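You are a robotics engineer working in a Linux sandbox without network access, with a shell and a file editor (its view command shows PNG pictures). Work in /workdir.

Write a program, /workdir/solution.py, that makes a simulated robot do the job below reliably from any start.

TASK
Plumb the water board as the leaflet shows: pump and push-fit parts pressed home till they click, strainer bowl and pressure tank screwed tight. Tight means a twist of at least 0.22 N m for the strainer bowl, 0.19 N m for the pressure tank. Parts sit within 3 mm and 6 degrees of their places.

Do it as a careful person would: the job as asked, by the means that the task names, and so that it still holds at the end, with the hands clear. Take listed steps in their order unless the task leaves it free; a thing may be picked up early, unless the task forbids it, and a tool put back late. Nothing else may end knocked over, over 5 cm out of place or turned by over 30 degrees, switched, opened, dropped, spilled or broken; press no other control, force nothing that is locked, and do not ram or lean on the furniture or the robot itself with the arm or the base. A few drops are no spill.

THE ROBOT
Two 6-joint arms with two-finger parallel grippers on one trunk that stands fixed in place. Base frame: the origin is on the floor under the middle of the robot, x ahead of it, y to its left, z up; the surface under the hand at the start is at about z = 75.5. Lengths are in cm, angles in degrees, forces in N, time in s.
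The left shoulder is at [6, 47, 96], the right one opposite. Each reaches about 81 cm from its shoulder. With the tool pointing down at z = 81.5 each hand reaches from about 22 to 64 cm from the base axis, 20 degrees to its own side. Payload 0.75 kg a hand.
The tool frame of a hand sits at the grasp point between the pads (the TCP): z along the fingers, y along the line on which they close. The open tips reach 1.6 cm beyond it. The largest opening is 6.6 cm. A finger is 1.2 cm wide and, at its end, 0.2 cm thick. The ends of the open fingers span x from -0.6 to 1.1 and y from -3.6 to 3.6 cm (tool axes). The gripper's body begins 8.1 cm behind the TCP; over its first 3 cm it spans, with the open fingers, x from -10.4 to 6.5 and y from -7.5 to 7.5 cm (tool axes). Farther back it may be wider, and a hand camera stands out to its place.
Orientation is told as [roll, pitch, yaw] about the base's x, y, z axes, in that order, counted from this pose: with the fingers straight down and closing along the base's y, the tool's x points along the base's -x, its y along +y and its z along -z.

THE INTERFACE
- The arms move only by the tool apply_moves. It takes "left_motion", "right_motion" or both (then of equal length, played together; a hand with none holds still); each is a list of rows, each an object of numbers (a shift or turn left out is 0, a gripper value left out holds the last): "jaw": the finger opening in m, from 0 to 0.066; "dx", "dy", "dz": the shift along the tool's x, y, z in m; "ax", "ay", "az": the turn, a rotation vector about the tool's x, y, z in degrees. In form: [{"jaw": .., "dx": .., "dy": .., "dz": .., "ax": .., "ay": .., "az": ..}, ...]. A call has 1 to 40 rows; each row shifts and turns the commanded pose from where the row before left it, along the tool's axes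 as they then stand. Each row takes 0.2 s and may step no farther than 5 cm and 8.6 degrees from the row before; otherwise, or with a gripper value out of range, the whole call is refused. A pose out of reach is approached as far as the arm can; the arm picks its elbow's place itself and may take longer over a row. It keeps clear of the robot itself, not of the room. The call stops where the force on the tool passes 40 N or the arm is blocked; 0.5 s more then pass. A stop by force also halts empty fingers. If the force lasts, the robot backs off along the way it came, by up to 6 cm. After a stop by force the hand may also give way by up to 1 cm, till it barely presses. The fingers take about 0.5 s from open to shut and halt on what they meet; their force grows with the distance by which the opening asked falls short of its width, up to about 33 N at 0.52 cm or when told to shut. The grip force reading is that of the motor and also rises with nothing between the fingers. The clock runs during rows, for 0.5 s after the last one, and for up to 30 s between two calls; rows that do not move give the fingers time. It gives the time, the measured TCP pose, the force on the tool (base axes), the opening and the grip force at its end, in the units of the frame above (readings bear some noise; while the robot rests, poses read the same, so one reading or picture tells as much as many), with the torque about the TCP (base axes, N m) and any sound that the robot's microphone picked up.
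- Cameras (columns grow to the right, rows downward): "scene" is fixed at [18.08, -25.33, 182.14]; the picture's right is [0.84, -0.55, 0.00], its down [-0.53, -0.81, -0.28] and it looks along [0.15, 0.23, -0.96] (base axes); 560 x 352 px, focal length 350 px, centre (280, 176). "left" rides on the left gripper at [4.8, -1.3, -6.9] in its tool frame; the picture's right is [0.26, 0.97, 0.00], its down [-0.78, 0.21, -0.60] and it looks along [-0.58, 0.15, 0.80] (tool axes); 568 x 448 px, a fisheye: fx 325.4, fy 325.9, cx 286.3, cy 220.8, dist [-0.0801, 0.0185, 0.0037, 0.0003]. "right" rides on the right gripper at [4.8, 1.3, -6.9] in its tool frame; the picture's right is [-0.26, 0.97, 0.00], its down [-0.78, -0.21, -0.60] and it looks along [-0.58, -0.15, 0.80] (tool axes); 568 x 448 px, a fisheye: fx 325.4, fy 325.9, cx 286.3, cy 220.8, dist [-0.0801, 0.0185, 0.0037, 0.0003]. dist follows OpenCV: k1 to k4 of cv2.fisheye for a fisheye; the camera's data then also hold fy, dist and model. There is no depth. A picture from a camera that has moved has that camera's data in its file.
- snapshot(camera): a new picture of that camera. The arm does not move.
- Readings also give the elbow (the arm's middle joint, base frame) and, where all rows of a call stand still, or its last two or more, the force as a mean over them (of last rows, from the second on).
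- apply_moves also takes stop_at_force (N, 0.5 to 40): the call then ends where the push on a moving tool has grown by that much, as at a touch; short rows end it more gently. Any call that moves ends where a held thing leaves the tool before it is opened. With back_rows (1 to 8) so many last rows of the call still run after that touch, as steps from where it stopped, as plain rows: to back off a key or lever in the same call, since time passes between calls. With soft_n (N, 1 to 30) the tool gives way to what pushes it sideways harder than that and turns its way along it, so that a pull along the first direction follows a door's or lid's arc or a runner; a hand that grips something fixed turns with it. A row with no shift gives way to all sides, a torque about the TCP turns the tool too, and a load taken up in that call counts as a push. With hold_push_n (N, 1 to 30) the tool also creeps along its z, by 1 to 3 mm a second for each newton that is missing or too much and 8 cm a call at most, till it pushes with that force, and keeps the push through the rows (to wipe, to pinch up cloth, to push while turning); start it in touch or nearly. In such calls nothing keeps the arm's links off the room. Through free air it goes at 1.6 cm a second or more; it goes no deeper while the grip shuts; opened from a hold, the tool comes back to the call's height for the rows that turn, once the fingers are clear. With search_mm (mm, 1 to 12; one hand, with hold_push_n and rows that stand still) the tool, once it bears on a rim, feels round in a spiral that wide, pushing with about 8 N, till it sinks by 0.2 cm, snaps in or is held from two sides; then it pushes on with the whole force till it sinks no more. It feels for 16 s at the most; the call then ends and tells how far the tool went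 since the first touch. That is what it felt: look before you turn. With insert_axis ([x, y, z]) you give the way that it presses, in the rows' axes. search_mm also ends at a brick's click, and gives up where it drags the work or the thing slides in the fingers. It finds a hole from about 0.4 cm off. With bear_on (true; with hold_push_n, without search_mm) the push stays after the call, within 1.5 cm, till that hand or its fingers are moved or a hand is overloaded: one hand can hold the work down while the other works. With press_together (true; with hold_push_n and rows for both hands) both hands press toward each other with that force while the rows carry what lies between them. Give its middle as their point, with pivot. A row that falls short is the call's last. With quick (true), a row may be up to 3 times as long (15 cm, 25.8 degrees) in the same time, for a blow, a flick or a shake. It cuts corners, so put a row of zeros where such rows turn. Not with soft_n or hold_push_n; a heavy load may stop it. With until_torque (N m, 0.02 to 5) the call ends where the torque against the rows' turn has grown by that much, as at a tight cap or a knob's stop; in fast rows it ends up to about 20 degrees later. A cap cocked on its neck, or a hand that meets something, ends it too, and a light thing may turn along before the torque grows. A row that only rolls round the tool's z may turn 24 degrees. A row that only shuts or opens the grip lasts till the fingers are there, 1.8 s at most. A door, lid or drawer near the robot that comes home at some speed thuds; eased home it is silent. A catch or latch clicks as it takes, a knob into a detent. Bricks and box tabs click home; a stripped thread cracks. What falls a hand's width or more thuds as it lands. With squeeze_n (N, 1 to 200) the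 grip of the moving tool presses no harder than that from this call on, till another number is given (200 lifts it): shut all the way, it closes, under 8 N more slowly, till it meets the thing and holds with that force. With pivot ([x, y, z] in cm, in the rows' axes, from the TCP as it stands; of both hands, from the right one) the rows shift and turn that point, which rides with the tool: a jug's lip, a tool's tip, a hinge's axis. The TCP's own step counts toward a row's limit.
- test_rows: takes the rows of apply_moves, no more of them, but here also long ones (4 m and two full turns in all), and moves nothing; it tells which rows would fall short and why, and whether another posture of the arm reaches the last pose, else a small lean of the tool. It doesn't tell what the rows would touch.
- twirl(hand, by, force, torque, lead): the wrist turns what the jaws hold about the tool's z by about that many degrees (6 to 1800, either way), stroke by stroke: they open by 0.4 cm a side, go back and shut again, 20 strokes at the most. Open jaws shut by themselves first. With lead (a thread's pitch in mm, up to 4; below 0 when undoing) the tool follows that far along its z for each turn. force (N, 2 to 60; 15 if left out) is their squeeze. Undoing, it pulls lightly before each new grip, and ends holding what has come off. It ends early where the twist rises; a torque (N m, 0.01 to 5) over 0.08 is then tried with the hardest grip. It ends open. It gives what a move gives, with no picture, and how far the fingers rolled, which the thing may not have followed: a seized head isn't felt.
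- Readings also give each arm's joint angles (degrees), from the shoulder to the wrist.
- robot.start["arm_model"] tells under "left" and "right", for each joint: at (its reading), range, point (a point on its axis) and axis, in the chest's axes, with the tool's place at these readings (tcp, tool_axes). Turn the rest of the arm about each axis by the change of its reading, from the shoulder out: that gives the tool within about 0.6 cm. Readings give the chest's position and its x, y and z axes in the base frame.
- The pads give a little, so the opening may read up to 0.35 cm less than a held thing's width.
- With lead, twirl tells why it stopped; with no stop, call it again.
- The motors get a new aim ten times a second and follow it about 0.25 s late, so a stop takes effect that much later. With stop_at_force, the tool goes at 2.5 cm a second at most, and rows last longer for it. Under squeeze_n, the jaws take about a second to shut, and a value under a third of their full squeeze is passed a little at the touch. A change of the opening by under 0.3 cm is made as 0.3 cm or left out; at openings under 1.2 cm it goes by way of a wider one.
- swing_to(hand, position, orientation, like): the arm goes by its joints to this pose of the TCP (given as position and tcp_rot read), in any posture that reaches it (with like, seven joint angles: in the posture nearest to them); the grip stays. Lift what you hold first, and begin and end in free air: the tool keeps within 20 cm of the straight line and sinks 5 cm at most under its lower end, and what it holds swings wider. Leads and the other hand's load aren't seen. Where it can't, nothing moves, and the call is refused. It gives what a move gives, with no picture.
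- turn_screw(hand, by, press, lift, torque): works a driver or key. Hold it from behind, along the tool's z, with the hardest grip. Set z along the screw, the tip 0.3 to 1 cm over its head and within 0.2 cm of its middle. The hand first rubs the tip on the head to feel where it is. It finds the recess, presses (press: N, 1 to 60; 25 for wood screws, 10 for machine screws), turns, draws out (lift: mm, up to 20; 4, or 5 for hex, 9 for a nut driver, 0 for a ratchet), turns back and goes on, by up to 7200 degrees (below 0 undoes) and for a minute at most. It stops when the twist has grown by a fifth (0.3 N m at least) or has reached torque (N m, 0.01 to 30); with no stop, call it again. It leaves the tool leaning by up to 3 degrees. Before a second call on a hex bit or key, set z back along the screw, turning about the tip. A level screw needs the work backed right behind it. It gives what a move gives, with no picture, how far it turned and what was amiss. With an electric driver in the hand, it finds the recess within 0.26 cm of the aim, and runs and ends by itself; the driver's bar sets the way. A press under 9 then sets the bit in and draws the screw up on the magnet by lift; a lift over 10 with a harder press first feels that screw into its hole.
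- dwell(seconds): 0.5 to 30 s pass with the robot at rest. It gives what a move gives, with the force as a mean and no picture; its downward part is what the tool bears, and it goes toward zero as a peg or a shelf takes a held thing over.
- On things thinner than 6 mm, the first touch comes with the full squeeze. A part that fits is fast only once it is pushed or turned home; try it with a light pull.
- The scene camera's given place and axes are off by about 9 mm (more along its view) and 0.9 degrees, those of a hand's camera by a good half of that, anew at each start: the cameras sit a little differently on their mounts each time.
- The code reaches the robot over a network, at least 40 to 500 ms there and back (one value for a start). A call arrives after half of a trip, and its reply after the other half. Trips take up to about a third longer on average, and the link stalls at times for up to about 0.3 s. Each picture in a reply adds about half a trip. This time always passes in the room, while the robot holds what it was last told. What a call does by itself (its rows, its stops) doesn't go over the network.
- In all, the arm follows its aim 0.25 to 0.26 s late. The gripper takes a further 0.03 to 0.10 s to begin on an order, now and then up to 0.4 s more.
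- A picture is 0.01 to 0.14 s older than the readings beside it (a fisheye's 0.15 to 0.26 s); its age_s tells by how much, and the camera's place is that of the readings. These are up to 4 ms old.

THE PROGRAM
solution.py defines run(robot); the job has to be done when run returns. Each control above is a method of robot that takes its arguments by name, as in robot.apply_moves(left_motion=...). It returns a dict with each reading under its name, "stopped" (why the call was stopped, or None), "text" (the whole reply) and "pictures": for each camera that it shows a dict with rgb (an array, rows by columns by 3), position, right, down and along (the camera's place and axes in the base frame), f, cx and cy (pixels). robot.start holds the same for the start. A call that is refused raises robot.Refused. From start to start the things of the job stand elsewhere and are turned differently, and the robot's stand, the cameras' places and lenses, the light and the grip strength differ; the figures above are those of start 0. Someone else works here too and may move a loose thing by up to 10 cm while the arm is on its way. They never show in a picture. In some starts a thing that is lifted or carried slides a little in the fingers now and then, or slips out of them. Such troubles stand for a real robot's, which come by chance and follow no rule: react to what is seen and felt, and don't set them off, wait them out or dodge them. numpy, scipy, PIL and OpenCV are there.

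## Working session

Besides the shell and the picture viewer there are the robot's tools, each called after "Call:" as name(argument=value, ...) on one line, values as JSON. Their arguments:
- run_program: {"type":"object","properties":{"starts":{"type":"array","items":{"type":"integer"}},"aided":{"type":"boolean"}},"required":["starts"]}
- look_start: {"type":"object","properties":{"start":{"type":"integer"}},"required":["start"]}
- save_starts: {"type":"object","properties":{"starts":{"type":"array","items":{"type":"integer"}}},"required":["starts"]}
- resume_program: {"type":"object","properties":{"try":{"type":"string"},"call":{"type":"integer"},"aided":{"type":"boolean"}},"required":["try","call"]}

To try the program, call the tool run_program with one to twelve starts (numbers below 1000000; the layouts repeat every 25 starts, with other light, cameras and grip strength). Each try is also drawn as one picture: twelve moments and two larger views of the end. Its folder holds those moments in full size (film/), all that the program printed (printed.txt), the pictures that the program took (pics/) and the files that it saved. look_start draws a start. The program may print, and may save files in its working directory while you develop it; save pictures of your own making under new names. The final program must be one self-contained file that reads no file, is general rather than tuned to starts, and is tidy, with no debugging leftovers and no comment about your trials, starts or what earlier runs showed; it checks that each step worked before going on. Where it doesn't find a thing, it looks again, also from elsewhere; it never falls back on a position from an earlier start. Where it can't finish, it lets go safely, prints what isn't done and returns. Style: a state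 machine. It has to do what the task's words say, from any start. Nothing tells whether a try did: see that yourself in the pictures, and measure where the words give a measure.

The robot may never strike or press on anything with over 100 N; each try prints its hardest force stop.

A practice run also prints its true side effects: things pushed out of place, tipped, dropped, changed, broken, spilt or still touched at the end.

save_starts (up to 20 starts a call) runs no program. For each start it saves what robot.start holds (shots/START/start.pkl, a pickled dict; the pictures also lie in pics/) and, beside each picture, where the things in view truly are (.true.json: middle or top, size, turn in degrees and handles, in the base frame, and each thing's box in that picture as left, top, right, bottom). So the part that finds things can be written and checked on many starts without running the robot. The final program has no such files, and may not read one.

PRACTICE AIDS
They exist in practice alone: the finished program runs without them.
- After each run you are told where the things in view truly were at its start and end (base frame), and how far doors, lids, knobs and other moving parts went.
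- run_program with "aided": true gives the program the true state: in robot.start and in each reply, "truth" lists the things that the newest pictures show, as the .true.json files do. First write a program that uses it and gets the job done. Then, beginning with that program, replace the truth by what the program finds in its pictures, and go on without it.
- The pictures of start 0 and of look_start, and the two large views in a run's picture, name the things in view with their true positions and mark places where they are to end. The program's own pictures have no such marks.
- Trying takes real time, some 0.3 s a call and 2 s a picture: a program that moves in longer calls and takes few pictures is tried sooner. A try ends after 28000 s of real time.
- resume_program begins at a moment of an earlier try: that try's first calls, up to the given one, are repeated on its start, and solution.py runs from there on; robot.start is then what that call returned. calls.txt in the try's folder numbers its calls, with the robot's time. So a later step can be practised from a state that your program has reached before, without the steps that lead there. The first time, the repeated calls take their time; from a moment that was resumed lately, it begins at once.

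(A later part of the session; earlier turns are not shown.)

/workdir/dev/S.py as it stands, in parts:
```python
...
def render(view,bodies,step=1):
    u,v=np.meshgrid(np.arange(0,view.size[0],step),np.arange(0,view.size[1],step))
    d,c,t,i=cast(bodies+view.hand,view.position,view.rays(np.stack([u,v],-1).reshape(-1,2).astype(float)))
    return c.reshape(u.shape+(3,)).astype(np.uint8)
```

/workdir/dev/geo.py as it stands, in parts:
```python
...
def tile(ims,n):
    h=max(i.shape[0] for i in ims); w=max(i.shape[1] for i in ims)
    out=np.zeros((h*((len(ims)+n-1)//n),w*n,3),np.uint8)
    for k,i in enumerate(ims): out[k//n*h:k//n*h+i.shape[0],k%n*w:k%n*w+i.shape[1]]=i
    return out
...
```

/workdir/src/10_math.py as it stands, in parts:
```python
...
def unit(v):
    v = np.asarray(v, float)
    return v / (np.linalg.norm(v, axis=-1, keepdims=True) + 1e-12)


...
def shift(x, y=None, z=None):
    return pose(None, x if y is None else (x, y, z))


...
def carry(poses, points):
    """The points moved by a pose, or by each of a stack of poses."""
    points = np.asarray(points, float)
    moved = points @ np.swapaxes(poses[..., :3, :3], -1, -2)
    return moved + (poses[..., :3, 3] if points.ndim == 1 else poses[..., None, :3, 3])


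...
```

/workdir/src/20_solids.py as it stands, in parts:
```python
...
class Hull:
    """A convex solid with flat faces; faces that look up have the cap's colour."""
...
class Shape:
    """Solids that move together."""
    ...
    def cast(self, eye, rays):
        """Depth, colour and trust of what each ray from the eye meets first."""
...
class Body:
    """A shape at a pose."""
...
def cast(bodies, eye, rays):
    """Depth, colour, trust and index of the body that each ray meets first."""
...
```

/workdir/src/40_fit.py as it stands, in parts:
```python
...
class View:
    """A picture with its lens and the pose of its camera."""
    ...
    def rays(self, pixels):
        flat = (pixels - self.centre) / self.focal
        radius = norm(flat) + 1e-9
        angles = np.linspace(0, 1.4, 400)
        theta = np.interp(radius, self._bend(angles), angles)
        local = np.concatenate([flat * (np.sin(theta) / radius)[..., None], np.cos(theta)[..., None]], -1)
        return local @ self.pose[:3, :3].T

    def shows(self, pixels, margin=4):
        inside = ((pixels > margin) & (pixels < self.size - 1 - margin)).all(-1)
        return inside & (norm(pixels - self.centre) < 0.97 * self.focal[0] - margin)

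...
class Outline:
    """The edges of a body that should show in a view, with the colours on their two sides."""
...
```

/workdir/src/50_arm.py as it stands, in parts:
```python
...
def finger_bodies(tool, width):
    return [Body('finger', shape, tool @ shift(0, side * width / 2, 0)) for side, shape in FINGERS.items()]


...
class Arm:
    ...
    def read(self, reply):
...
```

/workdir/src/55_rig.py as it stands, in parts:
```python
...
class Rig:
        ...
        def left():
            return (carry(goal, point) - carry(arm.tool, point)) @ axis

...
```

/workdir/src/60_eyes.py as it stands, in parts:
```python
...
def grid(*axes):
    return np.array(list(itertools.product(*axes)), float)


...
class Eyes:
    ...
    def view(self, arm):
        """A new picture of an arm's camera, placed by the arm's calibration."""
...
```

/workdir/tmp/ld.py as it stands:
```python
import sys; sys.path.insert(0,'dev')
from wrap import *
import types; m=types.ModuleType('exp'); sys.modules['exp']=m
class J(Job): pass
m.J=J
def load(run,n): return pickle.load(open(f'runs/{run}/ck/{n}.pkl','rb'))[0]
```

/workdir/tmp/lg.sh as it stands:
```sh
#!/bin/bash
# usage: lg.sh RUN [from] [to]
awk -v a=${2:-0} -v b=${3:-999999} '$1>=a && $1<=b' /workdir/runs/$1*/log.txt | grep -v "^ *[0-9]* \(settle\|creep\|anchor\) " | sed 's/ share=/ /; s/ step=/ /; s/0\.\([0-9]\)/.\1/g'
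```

```bash
cd /workdir; tmp/lg.sh 032_start0 1034 1037; for s in 2 4 6; do echo "--- $s"; tmp/lg.sh 032_start$s 42 | grep -v "mount\|choose" | sed 's/ F=.*T=/ T=/; s/ cpu=.*//' | cut -c1-150; done
```

```text
1034 spot .63 n=102 [-2.42 -1.10 -.71 .00 -.28 .41] pic=11 err=[-.60 .03 -.05] tilt .1/0
1034 final h=.05 xy=[-.11 -.06] tilt=[-.05 .02 -.26] F=[-.50 -5.20 -7.90] T=[.22 -.14 .02] w=5.79 s= t=62.30
1034 [([38.5, -3.3, 78.8], 0, -9.0)] 
1034 == choose pump t=62.30 cpu=3.26 real=04:09:06
1034 == pick green riser t=62.30 cpu=3.26 real=04:09:06
1037 spot .00 n=0 [.00 .00 .00 .00 .00 .00] pic=12 err=[-.33 -.17 -.07] tilt .0/0
1037 TROUBLE the green riser is not in its place 
1037 == choose green riser t=74.30 cpu=4.42 real=04:09:29
1037 == pick green valve t=74.30 cpu=4.43 real=04:09:29
--- 2
  42 == pick bowl t=48.50
  44 spot .58 n=22 [-.07 -.04 1.40 .12 -.06 -.12] pic=3 err=[-.07 -.05 -.20] tilt .1/0
  46 spot .34 n=14 [-.05 .01 8.43 .17 -.01 -.14] pic=4 err=[.09 -.06 -.33] tilt .1/0
  54 gripped miss=[.35 .43 .15 -.07 .09 -.10] width=4.56 wanted=4.70
  55 == inspect bowl t=97.00
  56 spot .49 n=28 [.52 .78 4.98 .09 .16 -.37] pic=5 err=[.27 .12 -.63] tilt .5/0
  56 == align bowl t=97.00
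  60 spot .48 n=49 [-1.93 -.96 -6.79 -.19 -.39 .35] pic=8 err=[-.15 .13 -.28] tilt 2.1/1
  66 spot .53 n=53 [.13 .22 5.83 -.01 .02 -.03] pic=11 err=[-.22 .11 -.34] tilt .3/2
  69 == enter bowl t=115.30
  69 start h=1.50 xy=[-.00 -.04] tilt=[.08 .07 .25] T=[-.19 -.31 .05] w=4.54 s= t=115.30
  69 == screw bowl t=115.30
  69 grip [.02 .01 -1.00] [.46 -.33 3.77] [41.70 45.95 62.18 -.20 72.40 91.30] 
  76 crept False h=.37 xy=[-.06 .05] tilt=[-.11 -.14 -.13] T=[.62 .84 -.04] w=4.51 s= t=121.50
  78 spot .56 n=54 [-1.05 -.37 .37 .07 .05 -.05] pic=14 err=[-.19 .13 -.44] tilt 1.4/0
  78 measured h=.36 xy=[-.00 .08] tilt=[-1.35 -.51 .10] T=[.62 .84 -.04] w=4.51 s= t=121.50
  78 span 100 
  79 turned 20 h=.35 xy=[.01 .12] tilt=[-1.40 -.09 -19.45] T=[.15 .06 .10] w=4.51 s= t=123.50
  80 turned 40 h=.32 xy=[.05 .09] tilt=[-1.42 .22 -39.80] T=[.63 .51 .09] w=4.51 s= t=124.90
  81 turned 60 h=.31 xy=[.09 .06] tilt=[-1.20 .21 -59.43] T=[.10 .42 .11] w=4.51 s= t=126.30
  82 turned 80 h=.30 xy=[.12 .02] tilt=[-1.39 .64 -79.63] T=[.29 -.37 .06] w=4.51 s= t=127.70
  83 turned 100 h=.27 xy=[.11 -.02] tilt=[-1.34 1.04 -99.47] T=[.11 -.18 .09] w=4.51 s= t=129.20
  87 spot .44 n=23 [.28 .06 -.01 -.06 .02 .40] pic=16 err=[-.06 -.00 -.01] tilt 1.6/0
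  87 seen h=.69
  87 [([46.0, 11.0, 81.1], 0, -13.0)] 
  88 regrip 170 h=.29 xy=[-.10 .03] tilt=[-1.07 -1.17 7.52] T=[.07 .50 -.03] w=4.63 s= t=14.20
  88 span 160 
  89 turned 120 h=.26 xy=[-.07 .04] tilt=[-1.11 -.96 5.45] T=[-.06 -.42 .09] w=4.61 s= t=141.70
  90 turned 140 h=.22 xy=[-.06 .06] tilt=[-1.08 -.65 3.80] T=[-.07 -.14 .05] w=4.63 s= t=143.20
  91 turned 160 h=.22 xy=[-.03 .07] tilt=[-1.14 -.24 1.76] T=[-.17 -.24 .06] w=4.63 s= t=144.60
  92 turned 180 h=.17 xy=[.00 .08] tilt=[-1.46 .00 -9.18] T=[.47 .47 .10] w=4.63 s= t=146.00
  93 turned 200 h=.19 xy=[.04 .05] tilt=[-1.58 .23 -29.25] T=[.47 .40 .11] w=4.61 s= t=147.50
  94 turned 220 h=.17 xy=[.04 .06] tilt=[-1.38 .55 -49.09] T=[.09 .32 .08] w=4.61 s= t=148.90
  95 turned 240 h=.12 xy=[.09 .01] tilt=[-1.34 .76 -69.19] T=[.46 .53 .07] w=4.61 s= t=15.30
  96 turned 260 h=.12 xy=[.07 .00] tilt=[-1.17 1.09 -88.88] T=[-.35 -.07 .06] w=4.61 s= t=151.80
 100 spot .43 n=22 [-.44 .42 -.01 .00 -.08 .47] pic=18 err=[-.05 -.06 .02] tilt 2.0/0
 100 seen h=.63
 100 [([46.0, 11.0, 81.0], 0, 7.0)] 
 101 regrip 160 h=.16 xy=[-.03 .00] tilt=[-1.36 -.91 7.90] T=[.14 .44 -.01] w=4.51 s= t=162.40
 101 span 160 
 102 turned 280 h=.11 xy=[-.03 -.02] tilt=[-1.49 -.57 51.13] T=[-.14 -.10 .09] w=4.51 s= t=163.80
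 103 turned 300 h=.10 xy=[-.02 .02] tilt=[-1.43 -.31 31.16] T=[-.37 -.40 .11] w=4.51 s= t=165.30
 104 turned 320 h=.10 xy=[-.01 -.01] tilt=[-1.35 -.06 11.02] T=[.15 -.12 .11] w=4.51 s= t=166.70
 105 turned 340 h=.07 xy=[-.00 -.01] tilt=[-1.51 .27 -8.99] T=[-.69 -.60 .11] w=4.51 s= t=168.10
 106 turned 360 h=.06 xy=[-.01 .01] tilt=[-1.49 .44 -28.78] T=[.03 .22 .08] w=4.51 s= t=169.50
 107 turned 380 h=.05 xy=[-.02 -.00] tilt=[-1.40 .70 -48.78] T=[.11 .29 .07] w=4.51 s= t=17.90
 108 turned 400 h=.03 xy=[-.03 -.01] tilt=[-1.36 1.15 -68.84] T=[-.10 .21 .06] w=4.51 s= t=172.40
 109 turned 420 h=.02 xy=[-.01 -.00] tilt=[-1.20 1.53 -89.01] T=[-.09 .09 .07] w=4.51 s= t=174.00
 115 spot .36 n=18 [.50 -1.00 -.02 -.02 .08 .44] pic=20 err=[-.19 .04 -.02] tilt 1.1/0
 115 seen h=.49
 115 [([46.0, 11.0, 8.9], 0, -9.0)] 
 116 regrip 160 h=.05 xy=[.03 -.01] tilt=[-1.71 -.88 7.76] T=[.16 .48 .01] w=4.63 s= t=186.80
 116 span 160 
 117 turned 440 h=.03 xy=[.04 -.05] tilt=[-2.11 -.58 51.22] T=[-.33 -.10 .07] w=4.63 s= t=188.20
 118 turned 460 h=-.01 xy=[.04 -.06] tilt=[-1.72 -.33 3.93] T=[-.51 -.75 .07] w=4.63 s= t=189.60
 119 turned 480 h=-.00 xy=[.02 -.08] tilt=[-2.02 -.12 11.04] T=[-.24 -.40 .06] w=4.63 s= t=191.10
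 120 turned 500 h=-.01 xy=[.00 -.08] tilt=[-2.13 .12 -8.92] T=[.21 .38 .09] w=4.63 s= t=192.50
 121 turned 520 h=-.05 xy=[-.03 -.08] tilt=[-1.86 .78 -28.99] T=[-.94 -.56 .10] w=4.63 s= t=194.00
 122 turned 540 h=-.05 xy=[-.04 -.09] tilt=[-1.80 1.16 -48.95] T=[.14 .32 .07] w=4.63 s= t=195.40
 123 turned 560 h=-.07 xy=[-.08 -.06] tilt=[-1.64 1.72 -69.10] T=[-.01 .27 .10] w=4.63 s= t=196.80
 124 turned 580 h=-.07 xy=[-.07 -.03] tilt=[-1.38 2.03 -89.15] T=[.42 .42 .06] w=4.63 s= t=198.30
 128 spot .36 n=18 [.76 -.99 -.02 .04 .22 .42] pic=22 err=[-.17 .14 -.03] tilt 1.7/0
 128 seen h=.37
 128 [([46.0, 11.0, 8.8], 0, 111.0)] 
 129 regrip 160 h=-.04 xy=[.10 -.01] tilt=[-2.19 -.97 7.72] T=[.09 .58 -.05] w=4.63 s= t=209.20
 129 span 160 
 130 turned 600 h=-.07 xy=[.11 -.06] tilt=[-2.76 -.68 51.11] T=[-.33 .04 .10] w=4.63 s= t=21.60
 131 turned 620 h=-.07 xy=[.10 -.11] tilt=[-2.61 -.50 31.15] T=[-.58 -.42 .12] w=4.63 s= t=212.00
 132 turned 640 h=-.10 xy=[.06 -.15] tilt=[-2.62 .03 1.54] T=[-.46 -.84 .08] w=4.63 s= t=213.40
 133 turned 660 h=-.14 xy=[.01 -.17] tilt=[-2.38 .55 -9.04] T=[-.48 -.18 .10] w=4.63 s= t=214.80
 134 turned 680 h=-.14 xy=[-.07 -.15] tilt=[-2.27 1.06 -29.02] T=[-1.07 -.46 .08] w=4.63 s= t=216.30
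 135 turned 700 h=-.14 xy=[-.10 -.12] tilt=[-2.11 1.42 -48.99] T=[-.60 -.24 .12] w=4.63 s= t=217.70
 136 turned 720 h=-.18 xy=[-.14 -.12] tilt=[-2.03 1.85 -69.18] T=[.25 .21 .10] w=4.63 s= t=219.20
 137 turned 740 h=-.18 xy=[-.15 -.06] tilt=[-1.53 2.53 -88.94] T=[.09 .68 .06] w=4.63 s= t=22.70
 141 spot .38 n=19 [.30 -1.39 -.03 .08 .17 .46] pic=24 err=[-.21 .08 -.00] tilt 1.5/0
 141 seen h=.30
 141 [([46.0, 11.0, 8.7], 0, -49.0)] 
 142 regrip 160 h=-.16 xy=[.19 -.01] tilt=[-2.69 -1.12 7.68] T=[-.02 .52 -.03] w=4.49 s= t=231.80
 142 span 0 
 146 spot .49 n=25 [.40 1.75 -.03 -.14 -.10 .49] pic=26 err=[-.14 -.07 .03] tilt 1.2/0
 146 seen h=.33
 146 [([46.0, 11.0, 8.7], 0, -49.0)] 
 147 regrip 0 h=-.16 xy=[.19 -.01] tilt=[-2.75 -1.14 7.68] T=[.60 -.34 .04] w=4.51 s= t=237.40
 147 span 0 
 151 spot .47 n=24 [.34 2.11 -.03 -.06 -.18 .53] pic=28 err=[-.05 -.15 .07] tilt 1.1/0
 151 seen h=.37
 151 [([46.0, 11.0, 8.7], 0, -49.0)] 
 152 regrip 0 h=-.16 xy=[.18 -.01] tilt=[-2.73 -1.22 7.61] T=[.00 .09 .02] w=4.51 s= t=242.70
 152 span 0 
 156 spot .46 n=23 [.38 1.96 -.03 -.06 -.15 .52] pic=30 err=[-.06 -.12 .06] tilt 1.1/0
 156 seen h=.36
 156 [([46.0, 11.0, 8.7], 0, -49.0)] 
 157 regrip 0 h=-.16 xy=[.18 -.01] tilt=[-2.73 -1.22 7.61] T=[-.30 -.22 .02] w=4.51 s= t=248.00
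 160 spot .72 n=35 [.39 1.90 -.22 -.24 .02 -.02] pic=32 err=[-.24 .05 -.49] tilt 1.2/0
 160 final h=-.19 xy=[-.05 .01] tilt=[-1.23 .20 7.42] T=[-.26 -.25 .04] w=5.59 s= t=252.00
 160 [([46.0, 11.0, 8.7], 0, -49.0)] 
--- 4
  42 == pick tank t=62.60
  44 spot .73 n=103 [.13 -.32 -5.75 .08 -.03 .06] pic=3 err=[.54 .55 .10] tilt .5/0
  46 spot .59 n=74 [-.11 -.07 7.54 .01 .01 -.06] pic=4 err=[.54 .56 .04] tilt .5/0
  56 gripped miss=[.11 .01 -.19 -.00 -.01 -.03] width=5.50 wanted=5.58
  57 == inspect tank t=117.40
  58 spot .38 n=42 [-.12 -.10 .83 -.05 -.03 .10] pic=5 err=[.54 .52 .08] tilt .6/0
  58 == align tank t=117.40
  62 spot .58 n=100 [-.06 -.09 2.93 -.04 -.09 .12] pic=8 err=[.35 .55 .05] tilt .7/0
  70 spot .61 n=113 [-.16 .08 -.46 -.01 -.02 -.02] pic=11 err=[.29 .59 .10] tilt .5/1
  73 == enter tank t=14.70
  73 start h=1.48 xy=[-.01 .01] tilt=[.11 -.13 .17] T=[-.26 .28 .06] w=5.50 s= t=14.70
  73 == screw tank t=14.70
  73 grip [.34 .05 -.94] [.35 -.04 7.38] [33.90 47.68 53.80 5.80 62.11 -26.70] 
  81 crept False h=1.18 xy=[.32 .21] tilt=[.69 -1.29 -.22] T=[-.19 .13 -.06] w=5.50 s= t=15.80
  83 spot .62 n=115 [-.13 .07 .43 -.01 -.01 .01] pic=14 err=[.36 .54 .08] tilt 1.4/1
  83 measured h=1.15 xy=[.43 .18] tilt=[.72 -1.20 .32] T=[-.19 .13 -.06] w=5.50 s= t=15.80
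  83 span 0 
  89 spot .13 n=9 [1.53 -.57 .02 -.05 -.37 .03] pic=16 err=[9.74 6.52 8.23] tilt 2.9/91
  89 seen h=1.31
  89 [([46.2, -17.8, 78.3], 91, -26.0)] 
  90 regrip 45 h=1.28 xy=[.01 .45] tilt=[1.21 -.74 45.40] T=[.16 -.04 -.05] w=.00 s= t=162.60
  90 span 120 
  91 turned 20 h=.08 xy=[-.52 -.23] tilt=[.49 .44 25.42] T=[-.12 .25 .10] w=.00 s= t=164.30
  92 turned 40 h=-.88 xy=[-.39 -.11] tilt=[.32 .16 5.32] T=[-.12 .36 .02] w=.00 s= t=166.00
  93 turned 60 h=-1.77 xy=[-.41 -.07] tilt=[.26 -.19 -14.76] T=[-.16 .37 -.02] w=.00 s= t=167.70
  94 turned 80 h=-2.66 xy=[-.53 -.14] tilt=[-.33 -.36 -34.81] T=[.34 -.21 .03] w=.00 s= t=169.40
  95 turned 100 h=-3.50 xy=[-.44 -.10] tilt=[-.53 -.43 -55.09] T=[.05 .12 -.04] w=.00 s= t=171.20
  96 turned 120 h=-4.31 xy=[-.43 -.08] tilt=[-.75 -.69 -74.91] T=[.22 -.18 .16] w=.00 s= t=173.10
 101 spot .09 n=7 [-1.07 .05 -.00 -.11 .51 -.26] pic=18 err=[9.17 7.57 2.49] tilt 2.0/91
 101 seen h=-4.43
 101 [([46.2, -17.8, 78.3], 91, -26.0)] 
 102 regrip 120 h=-4.18 xy=[.21 -.31] tilt=[.26 -.97 44.87] T=[.24 -.24 -.10] w=.00 s= t=184.70
 102 span 0 
 106 spot .11 n=9 [-1.61 .63 -.02 .24 .55 -.65] pic=20 err=[1.10 7.24 2.16] tilt 1.0/91
 106 seen h=-4.77
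 106 [([46.2, -17.8, 78.3], 91, -26.0)] 
 107 regrip 0 h=-4.12 xy=[.22 -.27] tilt=[.27 -1.03 44.89] T=[-.27 .24 .10] w=.00 s= t=191.50
 107 span 0 
 111 spot .11 n=9 [-1.06 .27 -.01 .23 .66 -.66] pic=22 err=[1.06 7.29 2.17] tilt .7/91
 111 seen h=-4.76
 111 [([46.2, -17.8, 78.3], 91, -26.0)] 
 112 regrip 0 h=-4.10 xy=[.23 -.26] tilt=[.28 -1.06 44.89] T=[-.27 .29 .05] w=.00 s= t=197.80
 112 span 0 
 116 spot .03 n=2 [-.24 .70 .00 .41 -.20 -.01] pic=24 err=[1.28 6.35 2.85] tilt .4/91
 116 seen h=-4.08
 116 [([46.2, -17.8, 78.3], 91, -26.0)] 
 117 regrip 0 h=-4.08 xy=[.22 -.25] tilt=[.30 -1.03 44.81] T=[-.04 .34 .07] w=.00 s= t=203.90
 117 span 0 
 121 spot .02 n=1 [-.11 .62 .01 .19 -.14 .52] pic=26 err=[1.07 6.42 3.41] tilt .6/91
 121 seen h=-3.52
 121 [([46.2, -17.8, 78.3], 91, -26.0)] 
 122 regrip 0 h=-4.04 xy=[.25 -.23] tilt=[.31 -1.11 44.81] T=[-.25 .20 .09] w=.00 s= t=21.20
 122 span 0 
 126 spot .02 n=1 [.04 .10 .00 -.01 -.08 .21] pic=28 err=[9.81 6.46 3.10] tilt 1.1/91
 126 seen h=-3.83
 126 [([46.2, -17.8, 78.3], 91, -26.0)] 
 127 regrip 0 h=-4.04 xy=[.25 -.22] tilt=[.31 -1.12 44.81] T=[-.23 .13 .11] w=.00 s= t=216.40
 127 span 0 
 131 spot .04 n=3 [-1.24 .91 -.01 .19 .53 .57] pic=30 err=[1.21 7.27 3.59] tilt .5/91
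 131 seen h=-3.34
 131 [([46.2, -17.8, 78.3], 91, -26.0)] 
 132 regrip 0 h=-3.90 xy=[.37 -.16] tilt=[.34 -1.35 44.85] T=[.09 -.37 -.08] w=.00 s= t=222.70
 135 spot .03 n=3 [-1.77 -1.45 -.05 .01 -.07 -.06] pic=32 err=[9.76 6.74 2.96] tilt 2.7/91
 135 final h=-3.97 xy=[.38 -.22] tilt=[-1.90 -2.03 44.82] T=[.15 -.18 -.08] w=6.51 s= t=227.10
 135 [([46.2, -17.8, 78.3], 91, -26.0)] 
--- 6
  42 == pick gauge t=51.50
  44 spot .47 n=41 [-.02 -.06 -.05 -.32 .06 .47] pic=3 err=[.25 -.04 .17] tilt .3/0
  46 spot .36 n=35 [.02 -.22 1.87 .29 -.05 -.29] pic=4 err=[.53 -.10 -.12] tilt .5/0
  46 TROUBLE the gauge is not in its place 
  46 == pick red riser t=85.90
  48 spot .71 n=24 [.00 -.02 -.01 -.11 .07 .16] pic=5 err=[.37 -.01 -.07] tilt .0/0
  50 spot .86 n=37 [.04 -.05 .03 .05 -.02 .08] pic=6 err=[.42 -.04 .01] tilt .1/0
  55 gripped miss=[-.06 .13 -.07 .01 -.00 .00] width=1.06 wanted=1.18
  56 == inspect red riser t=102.50
  57 spot .00 n=0 [-.00 .00 -.00 .00 .00 .00] pic=7 err=[.35 -.08 -.09] tilt .6/2
  57 == align red riser t=102.50
  61 spot .99 n=22 [-1.38 -2.49 -.01 .17 -.08 .10] pic=10 err=[.43 -.04 -.01] tilt 2.5/2
  68 spot .99 n=22 [.14 .13 -.01 .01 .01 .01] pic=13 err=[.45 -.00 .03] tilt .5/0
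  70 == enter red riser t=118.80
  70 start h=2.16 xy=[.03 .03] tilt=[.04 -.14 -.07] T=[-.17 -.19 -.01] w=1.06 s= t=118.80
  70 over h=2.16 xy=[.03 .03] tilt=[.04 -.14 -.07] T=[-.17 -.19 -.01] w=1.06 s= t=118.80
  71 searched h=1.51 xy=[-.23 -.98] tilt=[-1.47 -3.17 .13] T=[.29 -.01 -.05] w=1.06 s= t=137.10
  72 F20 h=1.50 xy=[-.15 -1.03] tilt=[-1.77 -3.81 .06] T=[.48 .33 .01] w=1.06 s= t=138.90
  73 F25 h=1.42 xy=[.28 -1.26] tilt=[-2.38 -4.85 .06] T=[.42 .31 .03] w=1.06 s= t=14.80
  74 F30 h=1.24 xy=[.82 -1.57] tilt=[-3.21 -6.25 .06] T=[.40 .25 .00] w=1.06 s= t=142.70
  77 spot .04 n=2 [1.34 1.91 .04 .02 -.01 .09] pic=15 err=[-7.80 -2.83 7.60] tilt 4.7/90
  77 final h=1.33 xy=[.84 -1.58] tilt=[-1.87 -4.34 .08] T=[-.09 -.28 -.02] w=2.07 s= t=146.00
  77 [([58.5, 37.4, 79.0], 0, -93.0)] 
  77 == pick red valve t=146.00
  78 TROUBLE the left arm stopped in row 5 (left hand): the force on the tool passed its limit at 42 N (the readings are from after the stop); the com
```

```bash
cd /workdir; sed -i 's/s\/0\\.\\(\[0-9\]\\)/s\/\\b0\\.\\([0-9]\\)/' tmp/lg.sh; cat tmp/lg.sh; ls runs/032_start0/pics | tail -8; python3 - <<'E'
import cv2,numpy as np,glob,sys
sys.path.insert(0,'dev'); from geo import tile
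P=sorted(glob.glob('runs/032_start0/pics/*.png'))[-2:]
ims=[cv2.imread(p)[::-1,::-1] for p in P]
a=cv2.imread('runs/032_start0/film.png'); ims.append(cv2.resize(a[600:,710:1210][::-1,::-1],(568,448)))
for f in ('032_start0/fits/012','032_start6/fits/003','032_start6/fits/004'):
    im=cv2.imread(f'runs/{f}.jpg')
    if im is None: im=cv2.imread(sorted(glob.glob('runs/032_start0/pics/*left.png'))[6])[::-1,::-1]
    ims.append(cv2.resize(im,(568,448)))
cv2.imwrite('tmp/a.png',tile([np.ascontiguousarray(i) for i in ims],3))
E
```

```text
#!/bin/bash
# usage: lg.sh RUN [from] [to]
awk -v a=${2:-0} -v b=${3:-999999} '$1>=a && $1<=b' /workdir/runs/$1*/log.txt | grep -v "^ *[0-9]* \(settle\|creep\|anchor\) " | sed 's/ share=/ /; s/ step=/ /; s/\b0\.\([0-9]\)/.\1/g'
102_left.json
102_left.png
104_left.json
104_left.png
114_left.json
114_left.png
115_right.json
115_right.png[ WARN:0@0.662] global loadsave.cpp:275 findDecoder imread_('runs/032_start0/fits/012.jpg'): can't open/read file: check file path/integrity
```

View /workdir/tmp/a.png

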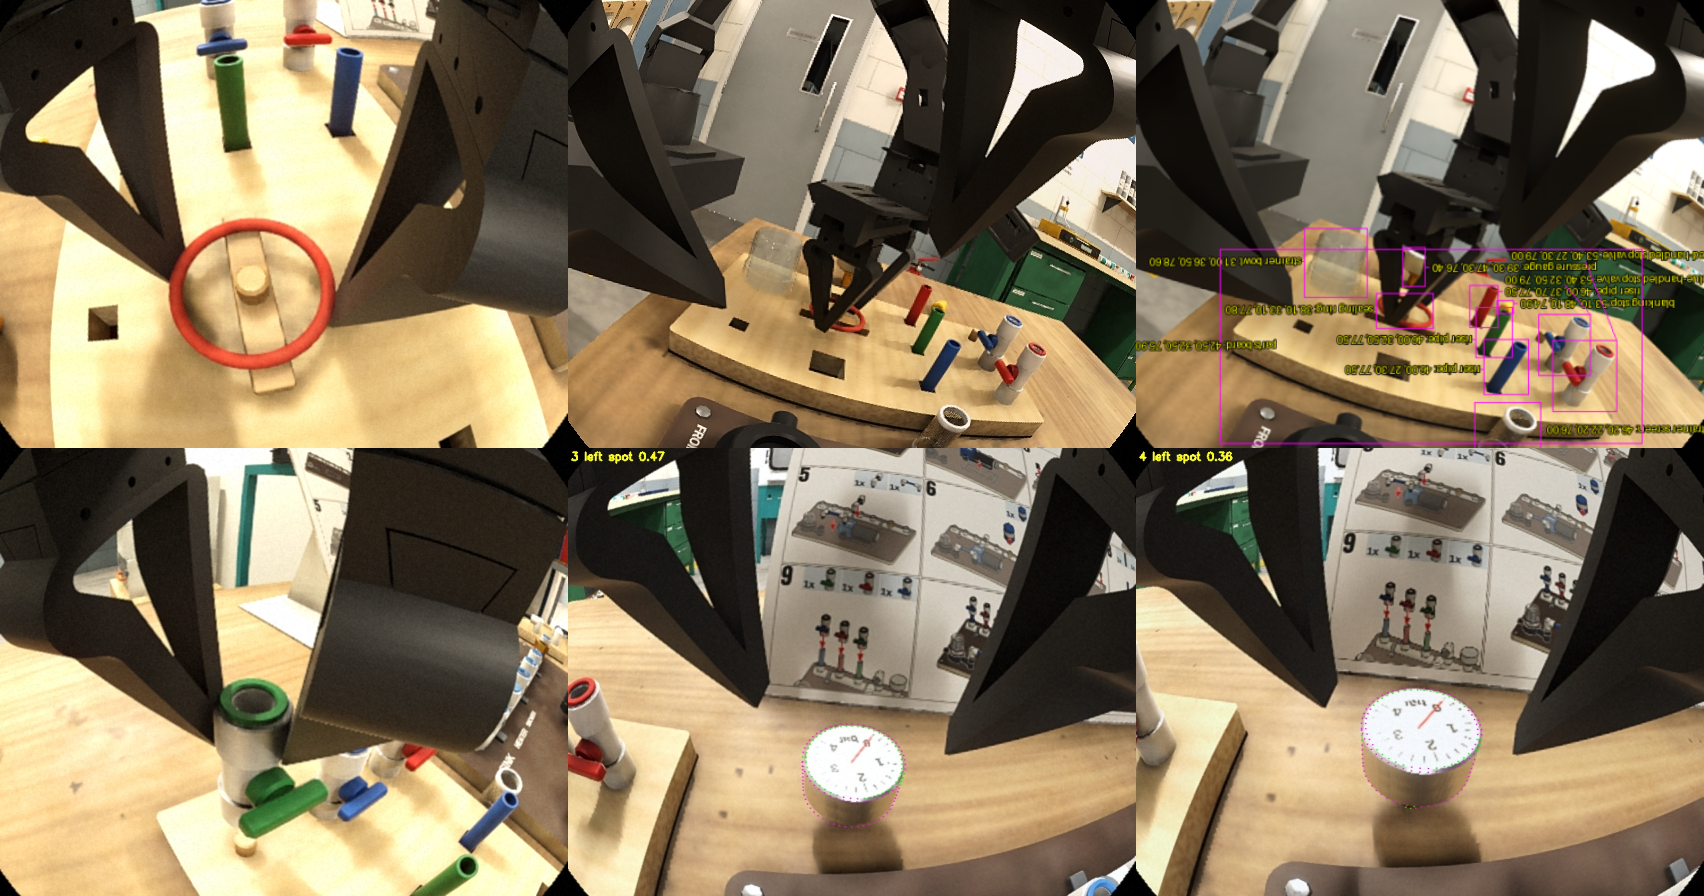

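```bash
cd /workdir; tail -5 runs/032_start0/moves.txt | cut -c1-220; python3 - <<'E'
import cv2,numpy as np,glob,sys
sys.path.insert(0,'dev'); from geo import tile
ims=[]
a=cv2.imread('runs/032_start0/film.png')[600:,640:][::-1,::-1]; ims.append(cv2.resize(a[220:330,220:370],(600,440),interpolation=cv2.INTER_CUBIC))
P=sorted(glob.glob('runs/032_start0/pics/*.png'))
a=cv2.imread(P[-1])[::-1,::-1]; ims.append(cv2.resize(a[250:360,190:340],(600,440),interpolation=cv2.INTER_CUBIC))
a=cv2.imread('runs/032_start6/fits/004.jpg'); ims.append(cv2.resize(a[340:560,280:580],(600,440),interpolation=cv2.INTER_CUBIC))
L=[p for p in P if 'left' in p]; print(L)
for p in L[2:5]: ims.append(cv2.resize(cv2.imread(p)[::-1,::-1],(600,440)))
cv2.imwrite('tmp/a.png',tile([np.ascontiguousarray(i) for i in ims],3))
E
```

```text
1090 left 3 t180.4 [38.43, 32.64, 78.8] F[1.5, -0.8, 5.3] T[0.12, 0.3, -0.01] w6.42 g0.0 None {"left joints allow a turn about the tool's z of": [170.0, -170.0], 'stops so far': '1, the hardest at 40 N'}
1091 left 2 t181.4 [38.39, 32.66, 78.2] F[1.6, -1.7, 4.9] T[0.14, 0.31, 0.02] w6.42 g0.1 None {"left joints allow a turn about the tool's z of": [170.0, -170.0], 'stops so far': '1, the hardest at 40 N'}
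1092 left 2 t182.8 [38.41, 32.7, 78.13] F[1.9, -1.3, 8.7] T[0.16, 0.44, -0.02] w4.95 g19.3 None {"left joints allow a turn about the tool's z of": [170.0, -170.0], 'stops so far': '1, the hardest at 40 N'}
1093 right 9 t185.2 [33.4, 17.48, 86.42] F[-8.6, -18.6, 3.1] T[-0.35, 0.11, 0.06] w6.6 g0.1 None {"right joints allow a turn about the tool's z of": [220.0, -120.0], 'stops so far': '1, the hardest at 40 N'}
1097 left 8 t189.0 [38.47, 32.73, 79.03] F[-1.3, -0.9, 0.2] T[-0.04, -0.16, -0.06] w4.83 g16.5 stopped in row 8 (left hand): the held thing left the tool; the commanded pose is now the measured one {"left joints allow a 
['runs/032_start0/pics/000_left.png', 'runs/032_start0/pics/021_left.png', 'runs/032_start0/pics/030_left.png', 'runs/032_start0/pics/046_left.png', 'runs/032_start0/pics/048_left.png', 'runs/032_start0/pics/051_left.png', 'runs/032_start0/pics/064_left.png', 'runs/032_start0/pics/068_left.png', 'runs/032_start0/pics/072_left.png', 'runs/032_start0/pics/086_left.png', 'runs/032_start0/pics/102_left.png', 'runs/032_start0/pics/104_left.png', 'runs/032_start0/pics/114_left.png']
```

View /workdir/tmp/a.png

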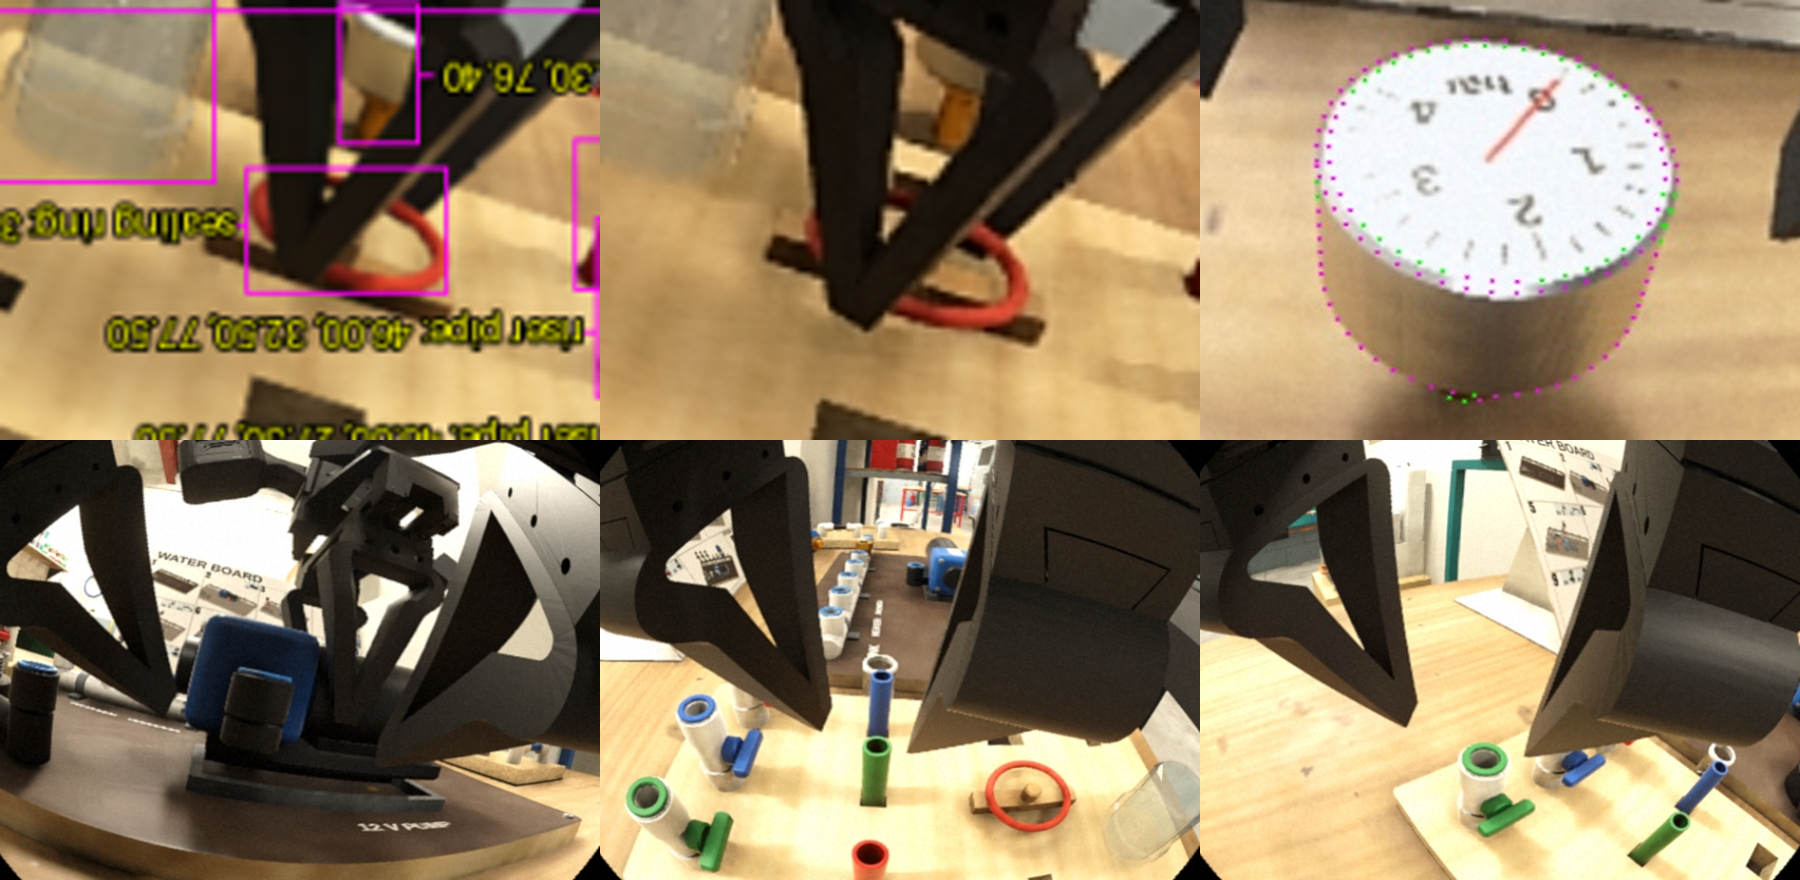

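```bash
cd /workdir; cat > tmp/t11.py <<'E'
exec(open('tmp/ld.py').read())
import json
def pic(run,name):
    d=json.load(open(f'runs/{run}/pics/{name}.json')); d['rgb']=cv2.imread(f'runs/{run}/pics/{name}.png')[...,::-1]; return d
j=load('032_start0',1037); arm=j.rig.left; part=[p for p in j.parts if p.name=='green riser'][0]
print(arm.width,arm.mount)
class R:
    def snapshot(s,camera): return {'pictures':{camera:pic('032_start0','046_left')}}
j.rig.robot=R(); v=j.eyes.view(arm)
for hb in (True,False): print(len(Outline(v,part,j.rig.bodies,hb)))
d,c,t,i=cast([part]+v.hand,v.position,unit(carry(part.pose,part.shape.marks)-v.position)); print(d,i)
cv2.imwrite('tmp/a.png',np.hstack([v.rgb,render(v,j.rig.bodies)])[::-1,::-1,::-1])
E
python3 tmp/t11.py
```

```text
2.61 [[ 0.25 -0.78 -0.58  4.31]
 [ 0.97  0.2   0.15 -1.87]
 [ 0.   -0.6   0.8  -7.56]
 [ 0.    0.    0.    1.  ]]
0
69
[  inf  1.92  3.08  2.63  3.93  4.11  2.37  3.29  4.2   2.32  2.52  3.09  4.1   3.18  4.62  2.3   2.13  3.54 18.14  3.55  2.69  2.75 18.25  2.07  2.79  3.6   2.93  2.09  4.9   2.29  3.85  4.69  3.59
  2.52   inf 17.84  2.2   3.    4.32  3.35] [-1  1  1  1  1  1  1  1  1  1  1  1  1  1  1  1  1  1  0  1  1  1  0  1  1  1  1  1  1  1  1  1  1  1 -1  0  1  1  1  1]Traceback (most recent call last):
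  File "/workdir/tmp/t11.py", line 12, in <module>
    cv2.imwrite('tmp/a.png',np.hstack([v.rgb,render(v,j.rig.bodies)])[::-1,::-1,::-1])
                                             ~~~~~~^^^^^^^^^^^^^^^^
  File "/workdir/dev/S.py", line 21, in render
    d,c,t,i=cast(bodies+view.hand,view.position,view.rays(np.stack([u,v],-1).reshape(-1,2).astype(float)))
            ~~~~^^^^^^^^^^^^^^^^^^^^^^^^^^^^^^^^^^^^^^^^^^^^^^^^^^^^^^^^^^^^^^^^^^^^^^^^^^^^^^^^^^^^^^^^^^
  File "/workdir/src/20_solids.py", line 194, in cast
    towards = body.middle - eye
              ^^^^^^^^^^^
  File "/workdir/src/20_solids.py", line 183, in middle
    return carry(self.pose, self.shape.middle)
  File "/workdir/src/10_math.py", line 79, in carry
    moved = points @ np.swapaxes(poses[..., :3, :3], -1, -2)
                                 ~~~~~^^^^^^^^^^^^^
TypeError: 'NoneType' object is not subscriptable
```

View /workdir/tmp/a.png

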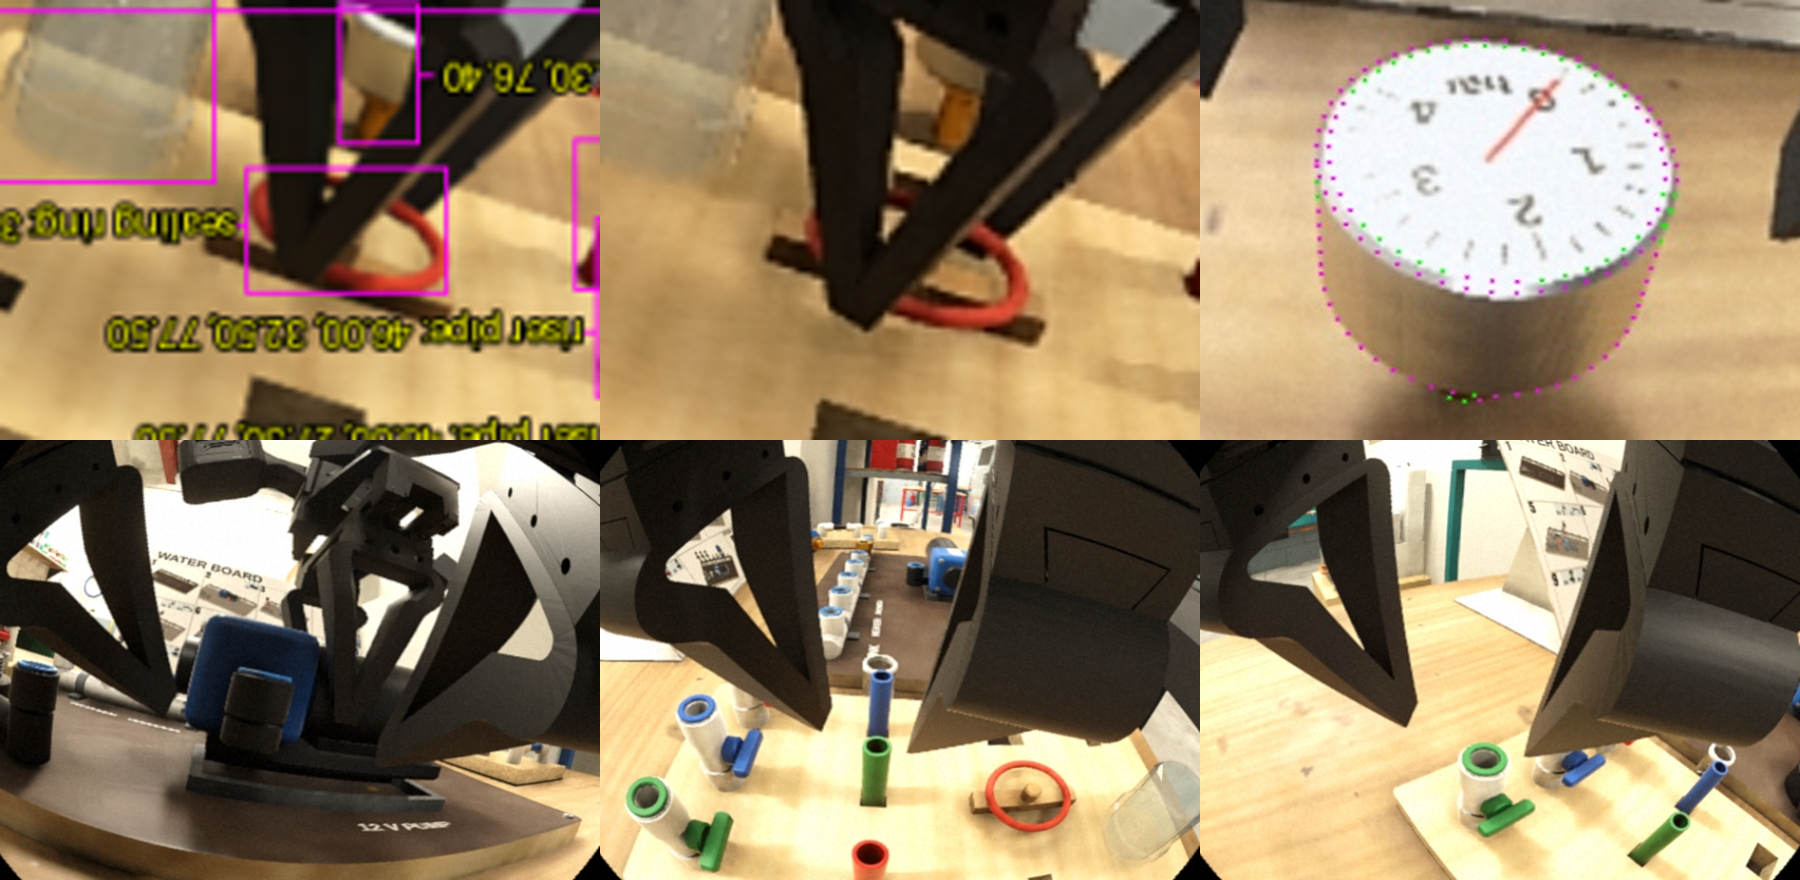

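```bash
cd /workdir; cat > tmp/t11.py <<'E'
exec(open('tmp/ld.py').read())
import json,glob
def pic(run,name):
    d=json.load(open(f'runs/{run}/pics/{name}.json')); d['rgb']=cv2.imread(f'runs/{run}/pics/{name}.png')[...,::-1]; return d
ims=[]
L6=[os.path.basename(p)[:-4] for p in sorted(glob.glob('runs/032_start6/pics/*left.png'))]; print(L6[-8:])
for run,n,name,w in (('032_start0',1037,'046_left',2.61),('032_start0',1037,'064_left',2.01),('032_start6',57,L6[-4],1.06),('032_start0',1037,'102_left',6.42)):
    j=load(run,n); arm=j.rig.left
    v=View(pic(run,name)); v.pose=arm.mount; v.hand=finger_bodies(np.eye(4),w)
    u,vv=np.meshgrid(np.arange(568),np.arange(448))
    d,c,t,i=cast(v.hand,v.position,v.rays(np.stack([u,vv],-1).reshape(-1,2).astype(float)))
    lab=(np.where(i>=0,2+t,0)).reshape(448,568).astype(np.uint8)
    im=(255*(v.rgb/255.)**.6).astype(np.uint8); e=cv2.morphologyEx(lab,cv2.MORPH_GRADIENT,np.ones((2,2)))>0; im[e]=(255,0,255)
    ims.append(im[::-1,::-1,::-1].copy())
cv2.imwrite('tmp/a.png',tile(ims,2))
E
python3 tmp/t11.py
```

```text
['054_left', '056_left', '059_left', '061_left', '070_left', '074_left', '082_left', '094_left']
```

View /workdir/tmp/a.png

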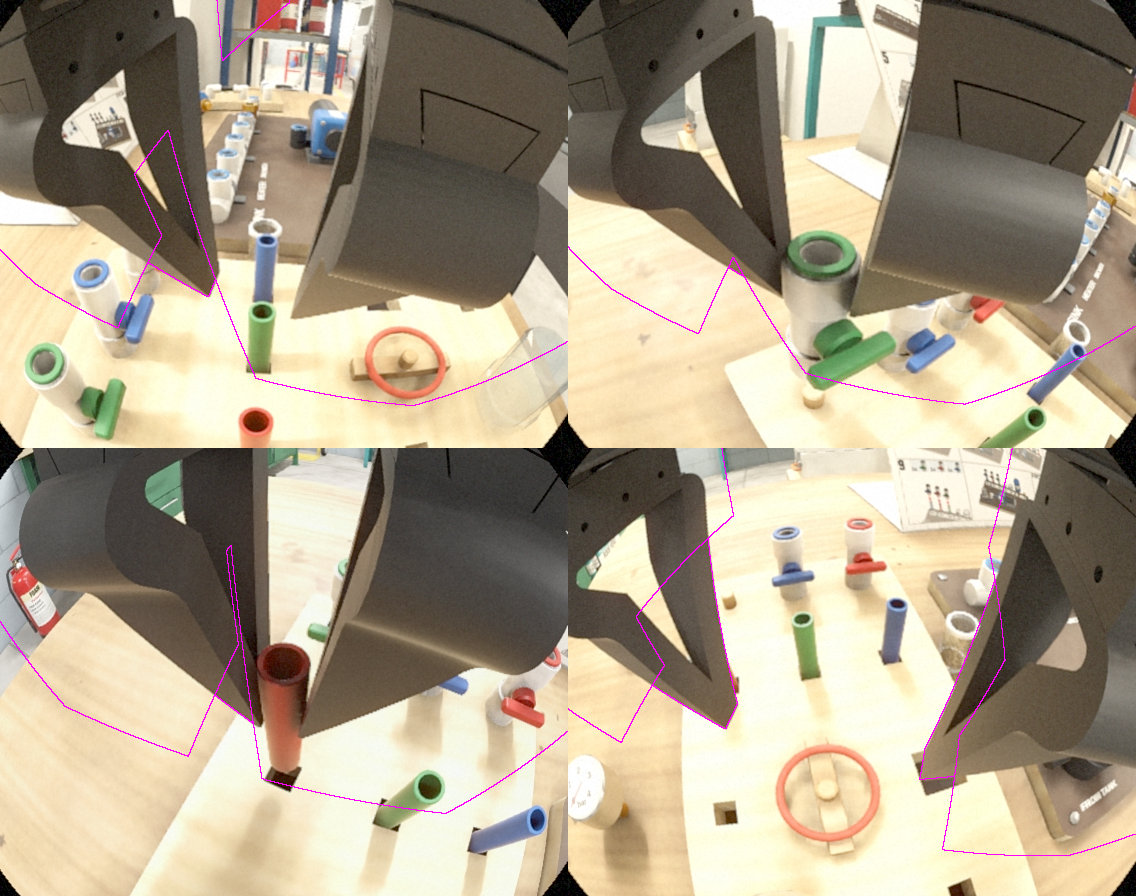

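```bash
cd /workdir; cat > tmp/t12.py <<'E'
exec(open('tmp/t11.py').read().split('ims=[]')[0])
from scipy.optimize import minimize
D=[]
for run,n,name,w in (('032_start0',1037,'046_left',2.61),('032_start0',1037,'064_left',2.01),('032_start6',57,'070_left',1.06),('032_start0',1037,'102_left',6.42)):
    j=load(run,n); arm=j.rig.left
    v=View(pic(run,name)); v.pose=arm.mount
    px=grid(np.arange(2,568,5),np.arange(2,448,5)); px=px[v.shows(px,2)]
    m=(cv2.blur(v.rgb.mean(-1),(3,3))<85).astype(np.uint8); m=cv2.morphologyEx(m,cv2.MORPH_OPEN,np.ones((7,7)))
    D.append((v,w,v.rays(px),m[px[:,1].astype(int),px[:,0].astype(int)]>0))
def shape(p,side):
    blade = [(x, side * y, z) for z, xs, ys in ((1.6, (-0.085, 0.955), (0, 0.01)), (-4, (-1.97, 2.05), (0.48, 2.59))) for x in xs for y in ys]
    return Shape([Hull(blade, BLACK), Rod((p[0],side*p[3],p[1]),(p[0],side*p[4],p[1]),p[2],BLACK,trust=-1), box((p[5],p[6]),(side*p[7],side*p[8]),(-9,p[9]),BLACK,trust=-1)])
def hand(p,w): return [Body('f',shape(p,s),shift(0,s*w/2,0)) for s in(-1,1)]
def cost(p):
    c=0
    for v,w,r,m in D:
        i=cast(hand(p,w),v.position,r)[3]>=0; c+=2*(m&~i).sum()+(i&~m).sum()
    return c+20*np.sum((p-p0)**2)
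p0=np.array([1.6,-4,.8,.5,2.6,-2.5,2.2,.5,2.6,-3.8]); p=p0.copy(); best=cost(p); R=np.random.default_rng(0); print(best)
for k in range(900):
    q=p+R.normal(size=10)*.15*(R.random(10)<.3); c=cost(q)
    if c<best: best,p=c,q
print(best,p)
ims=[]
for v,w,r,m in D:
    u,vv=np.meshgrid(np.arange(568),np.arange(448))
    d,c,t,i=cast(hand(p,w),v.position,v.rays(np.stack([u,vv],-1).reshape(-1,2).astype(float)))
    lab=(np.where(i>=0,2+t,0)).reshape(448,568).astype(np.uint8)
    im=(255*(v.rgb/255.)**.6).astype(np.uint8); e=cv2.morphologyEx(lab,cv2.MORPH_GRADIENT,np.ones((2,2)))>0; im[e]=(255,0,255)
    ims.append(im[::-1,::-1,::-1].copy())
cv2.imwrite('tmp/a.png',tile(ims,2))
E
python3 tmp/t12.py
```

```text
5288.0
4040.137048947675 [ 1.61 -3.99  0.56  0.54  2.58 -2.56  2.37  0.76  3.29 -3.97]
```

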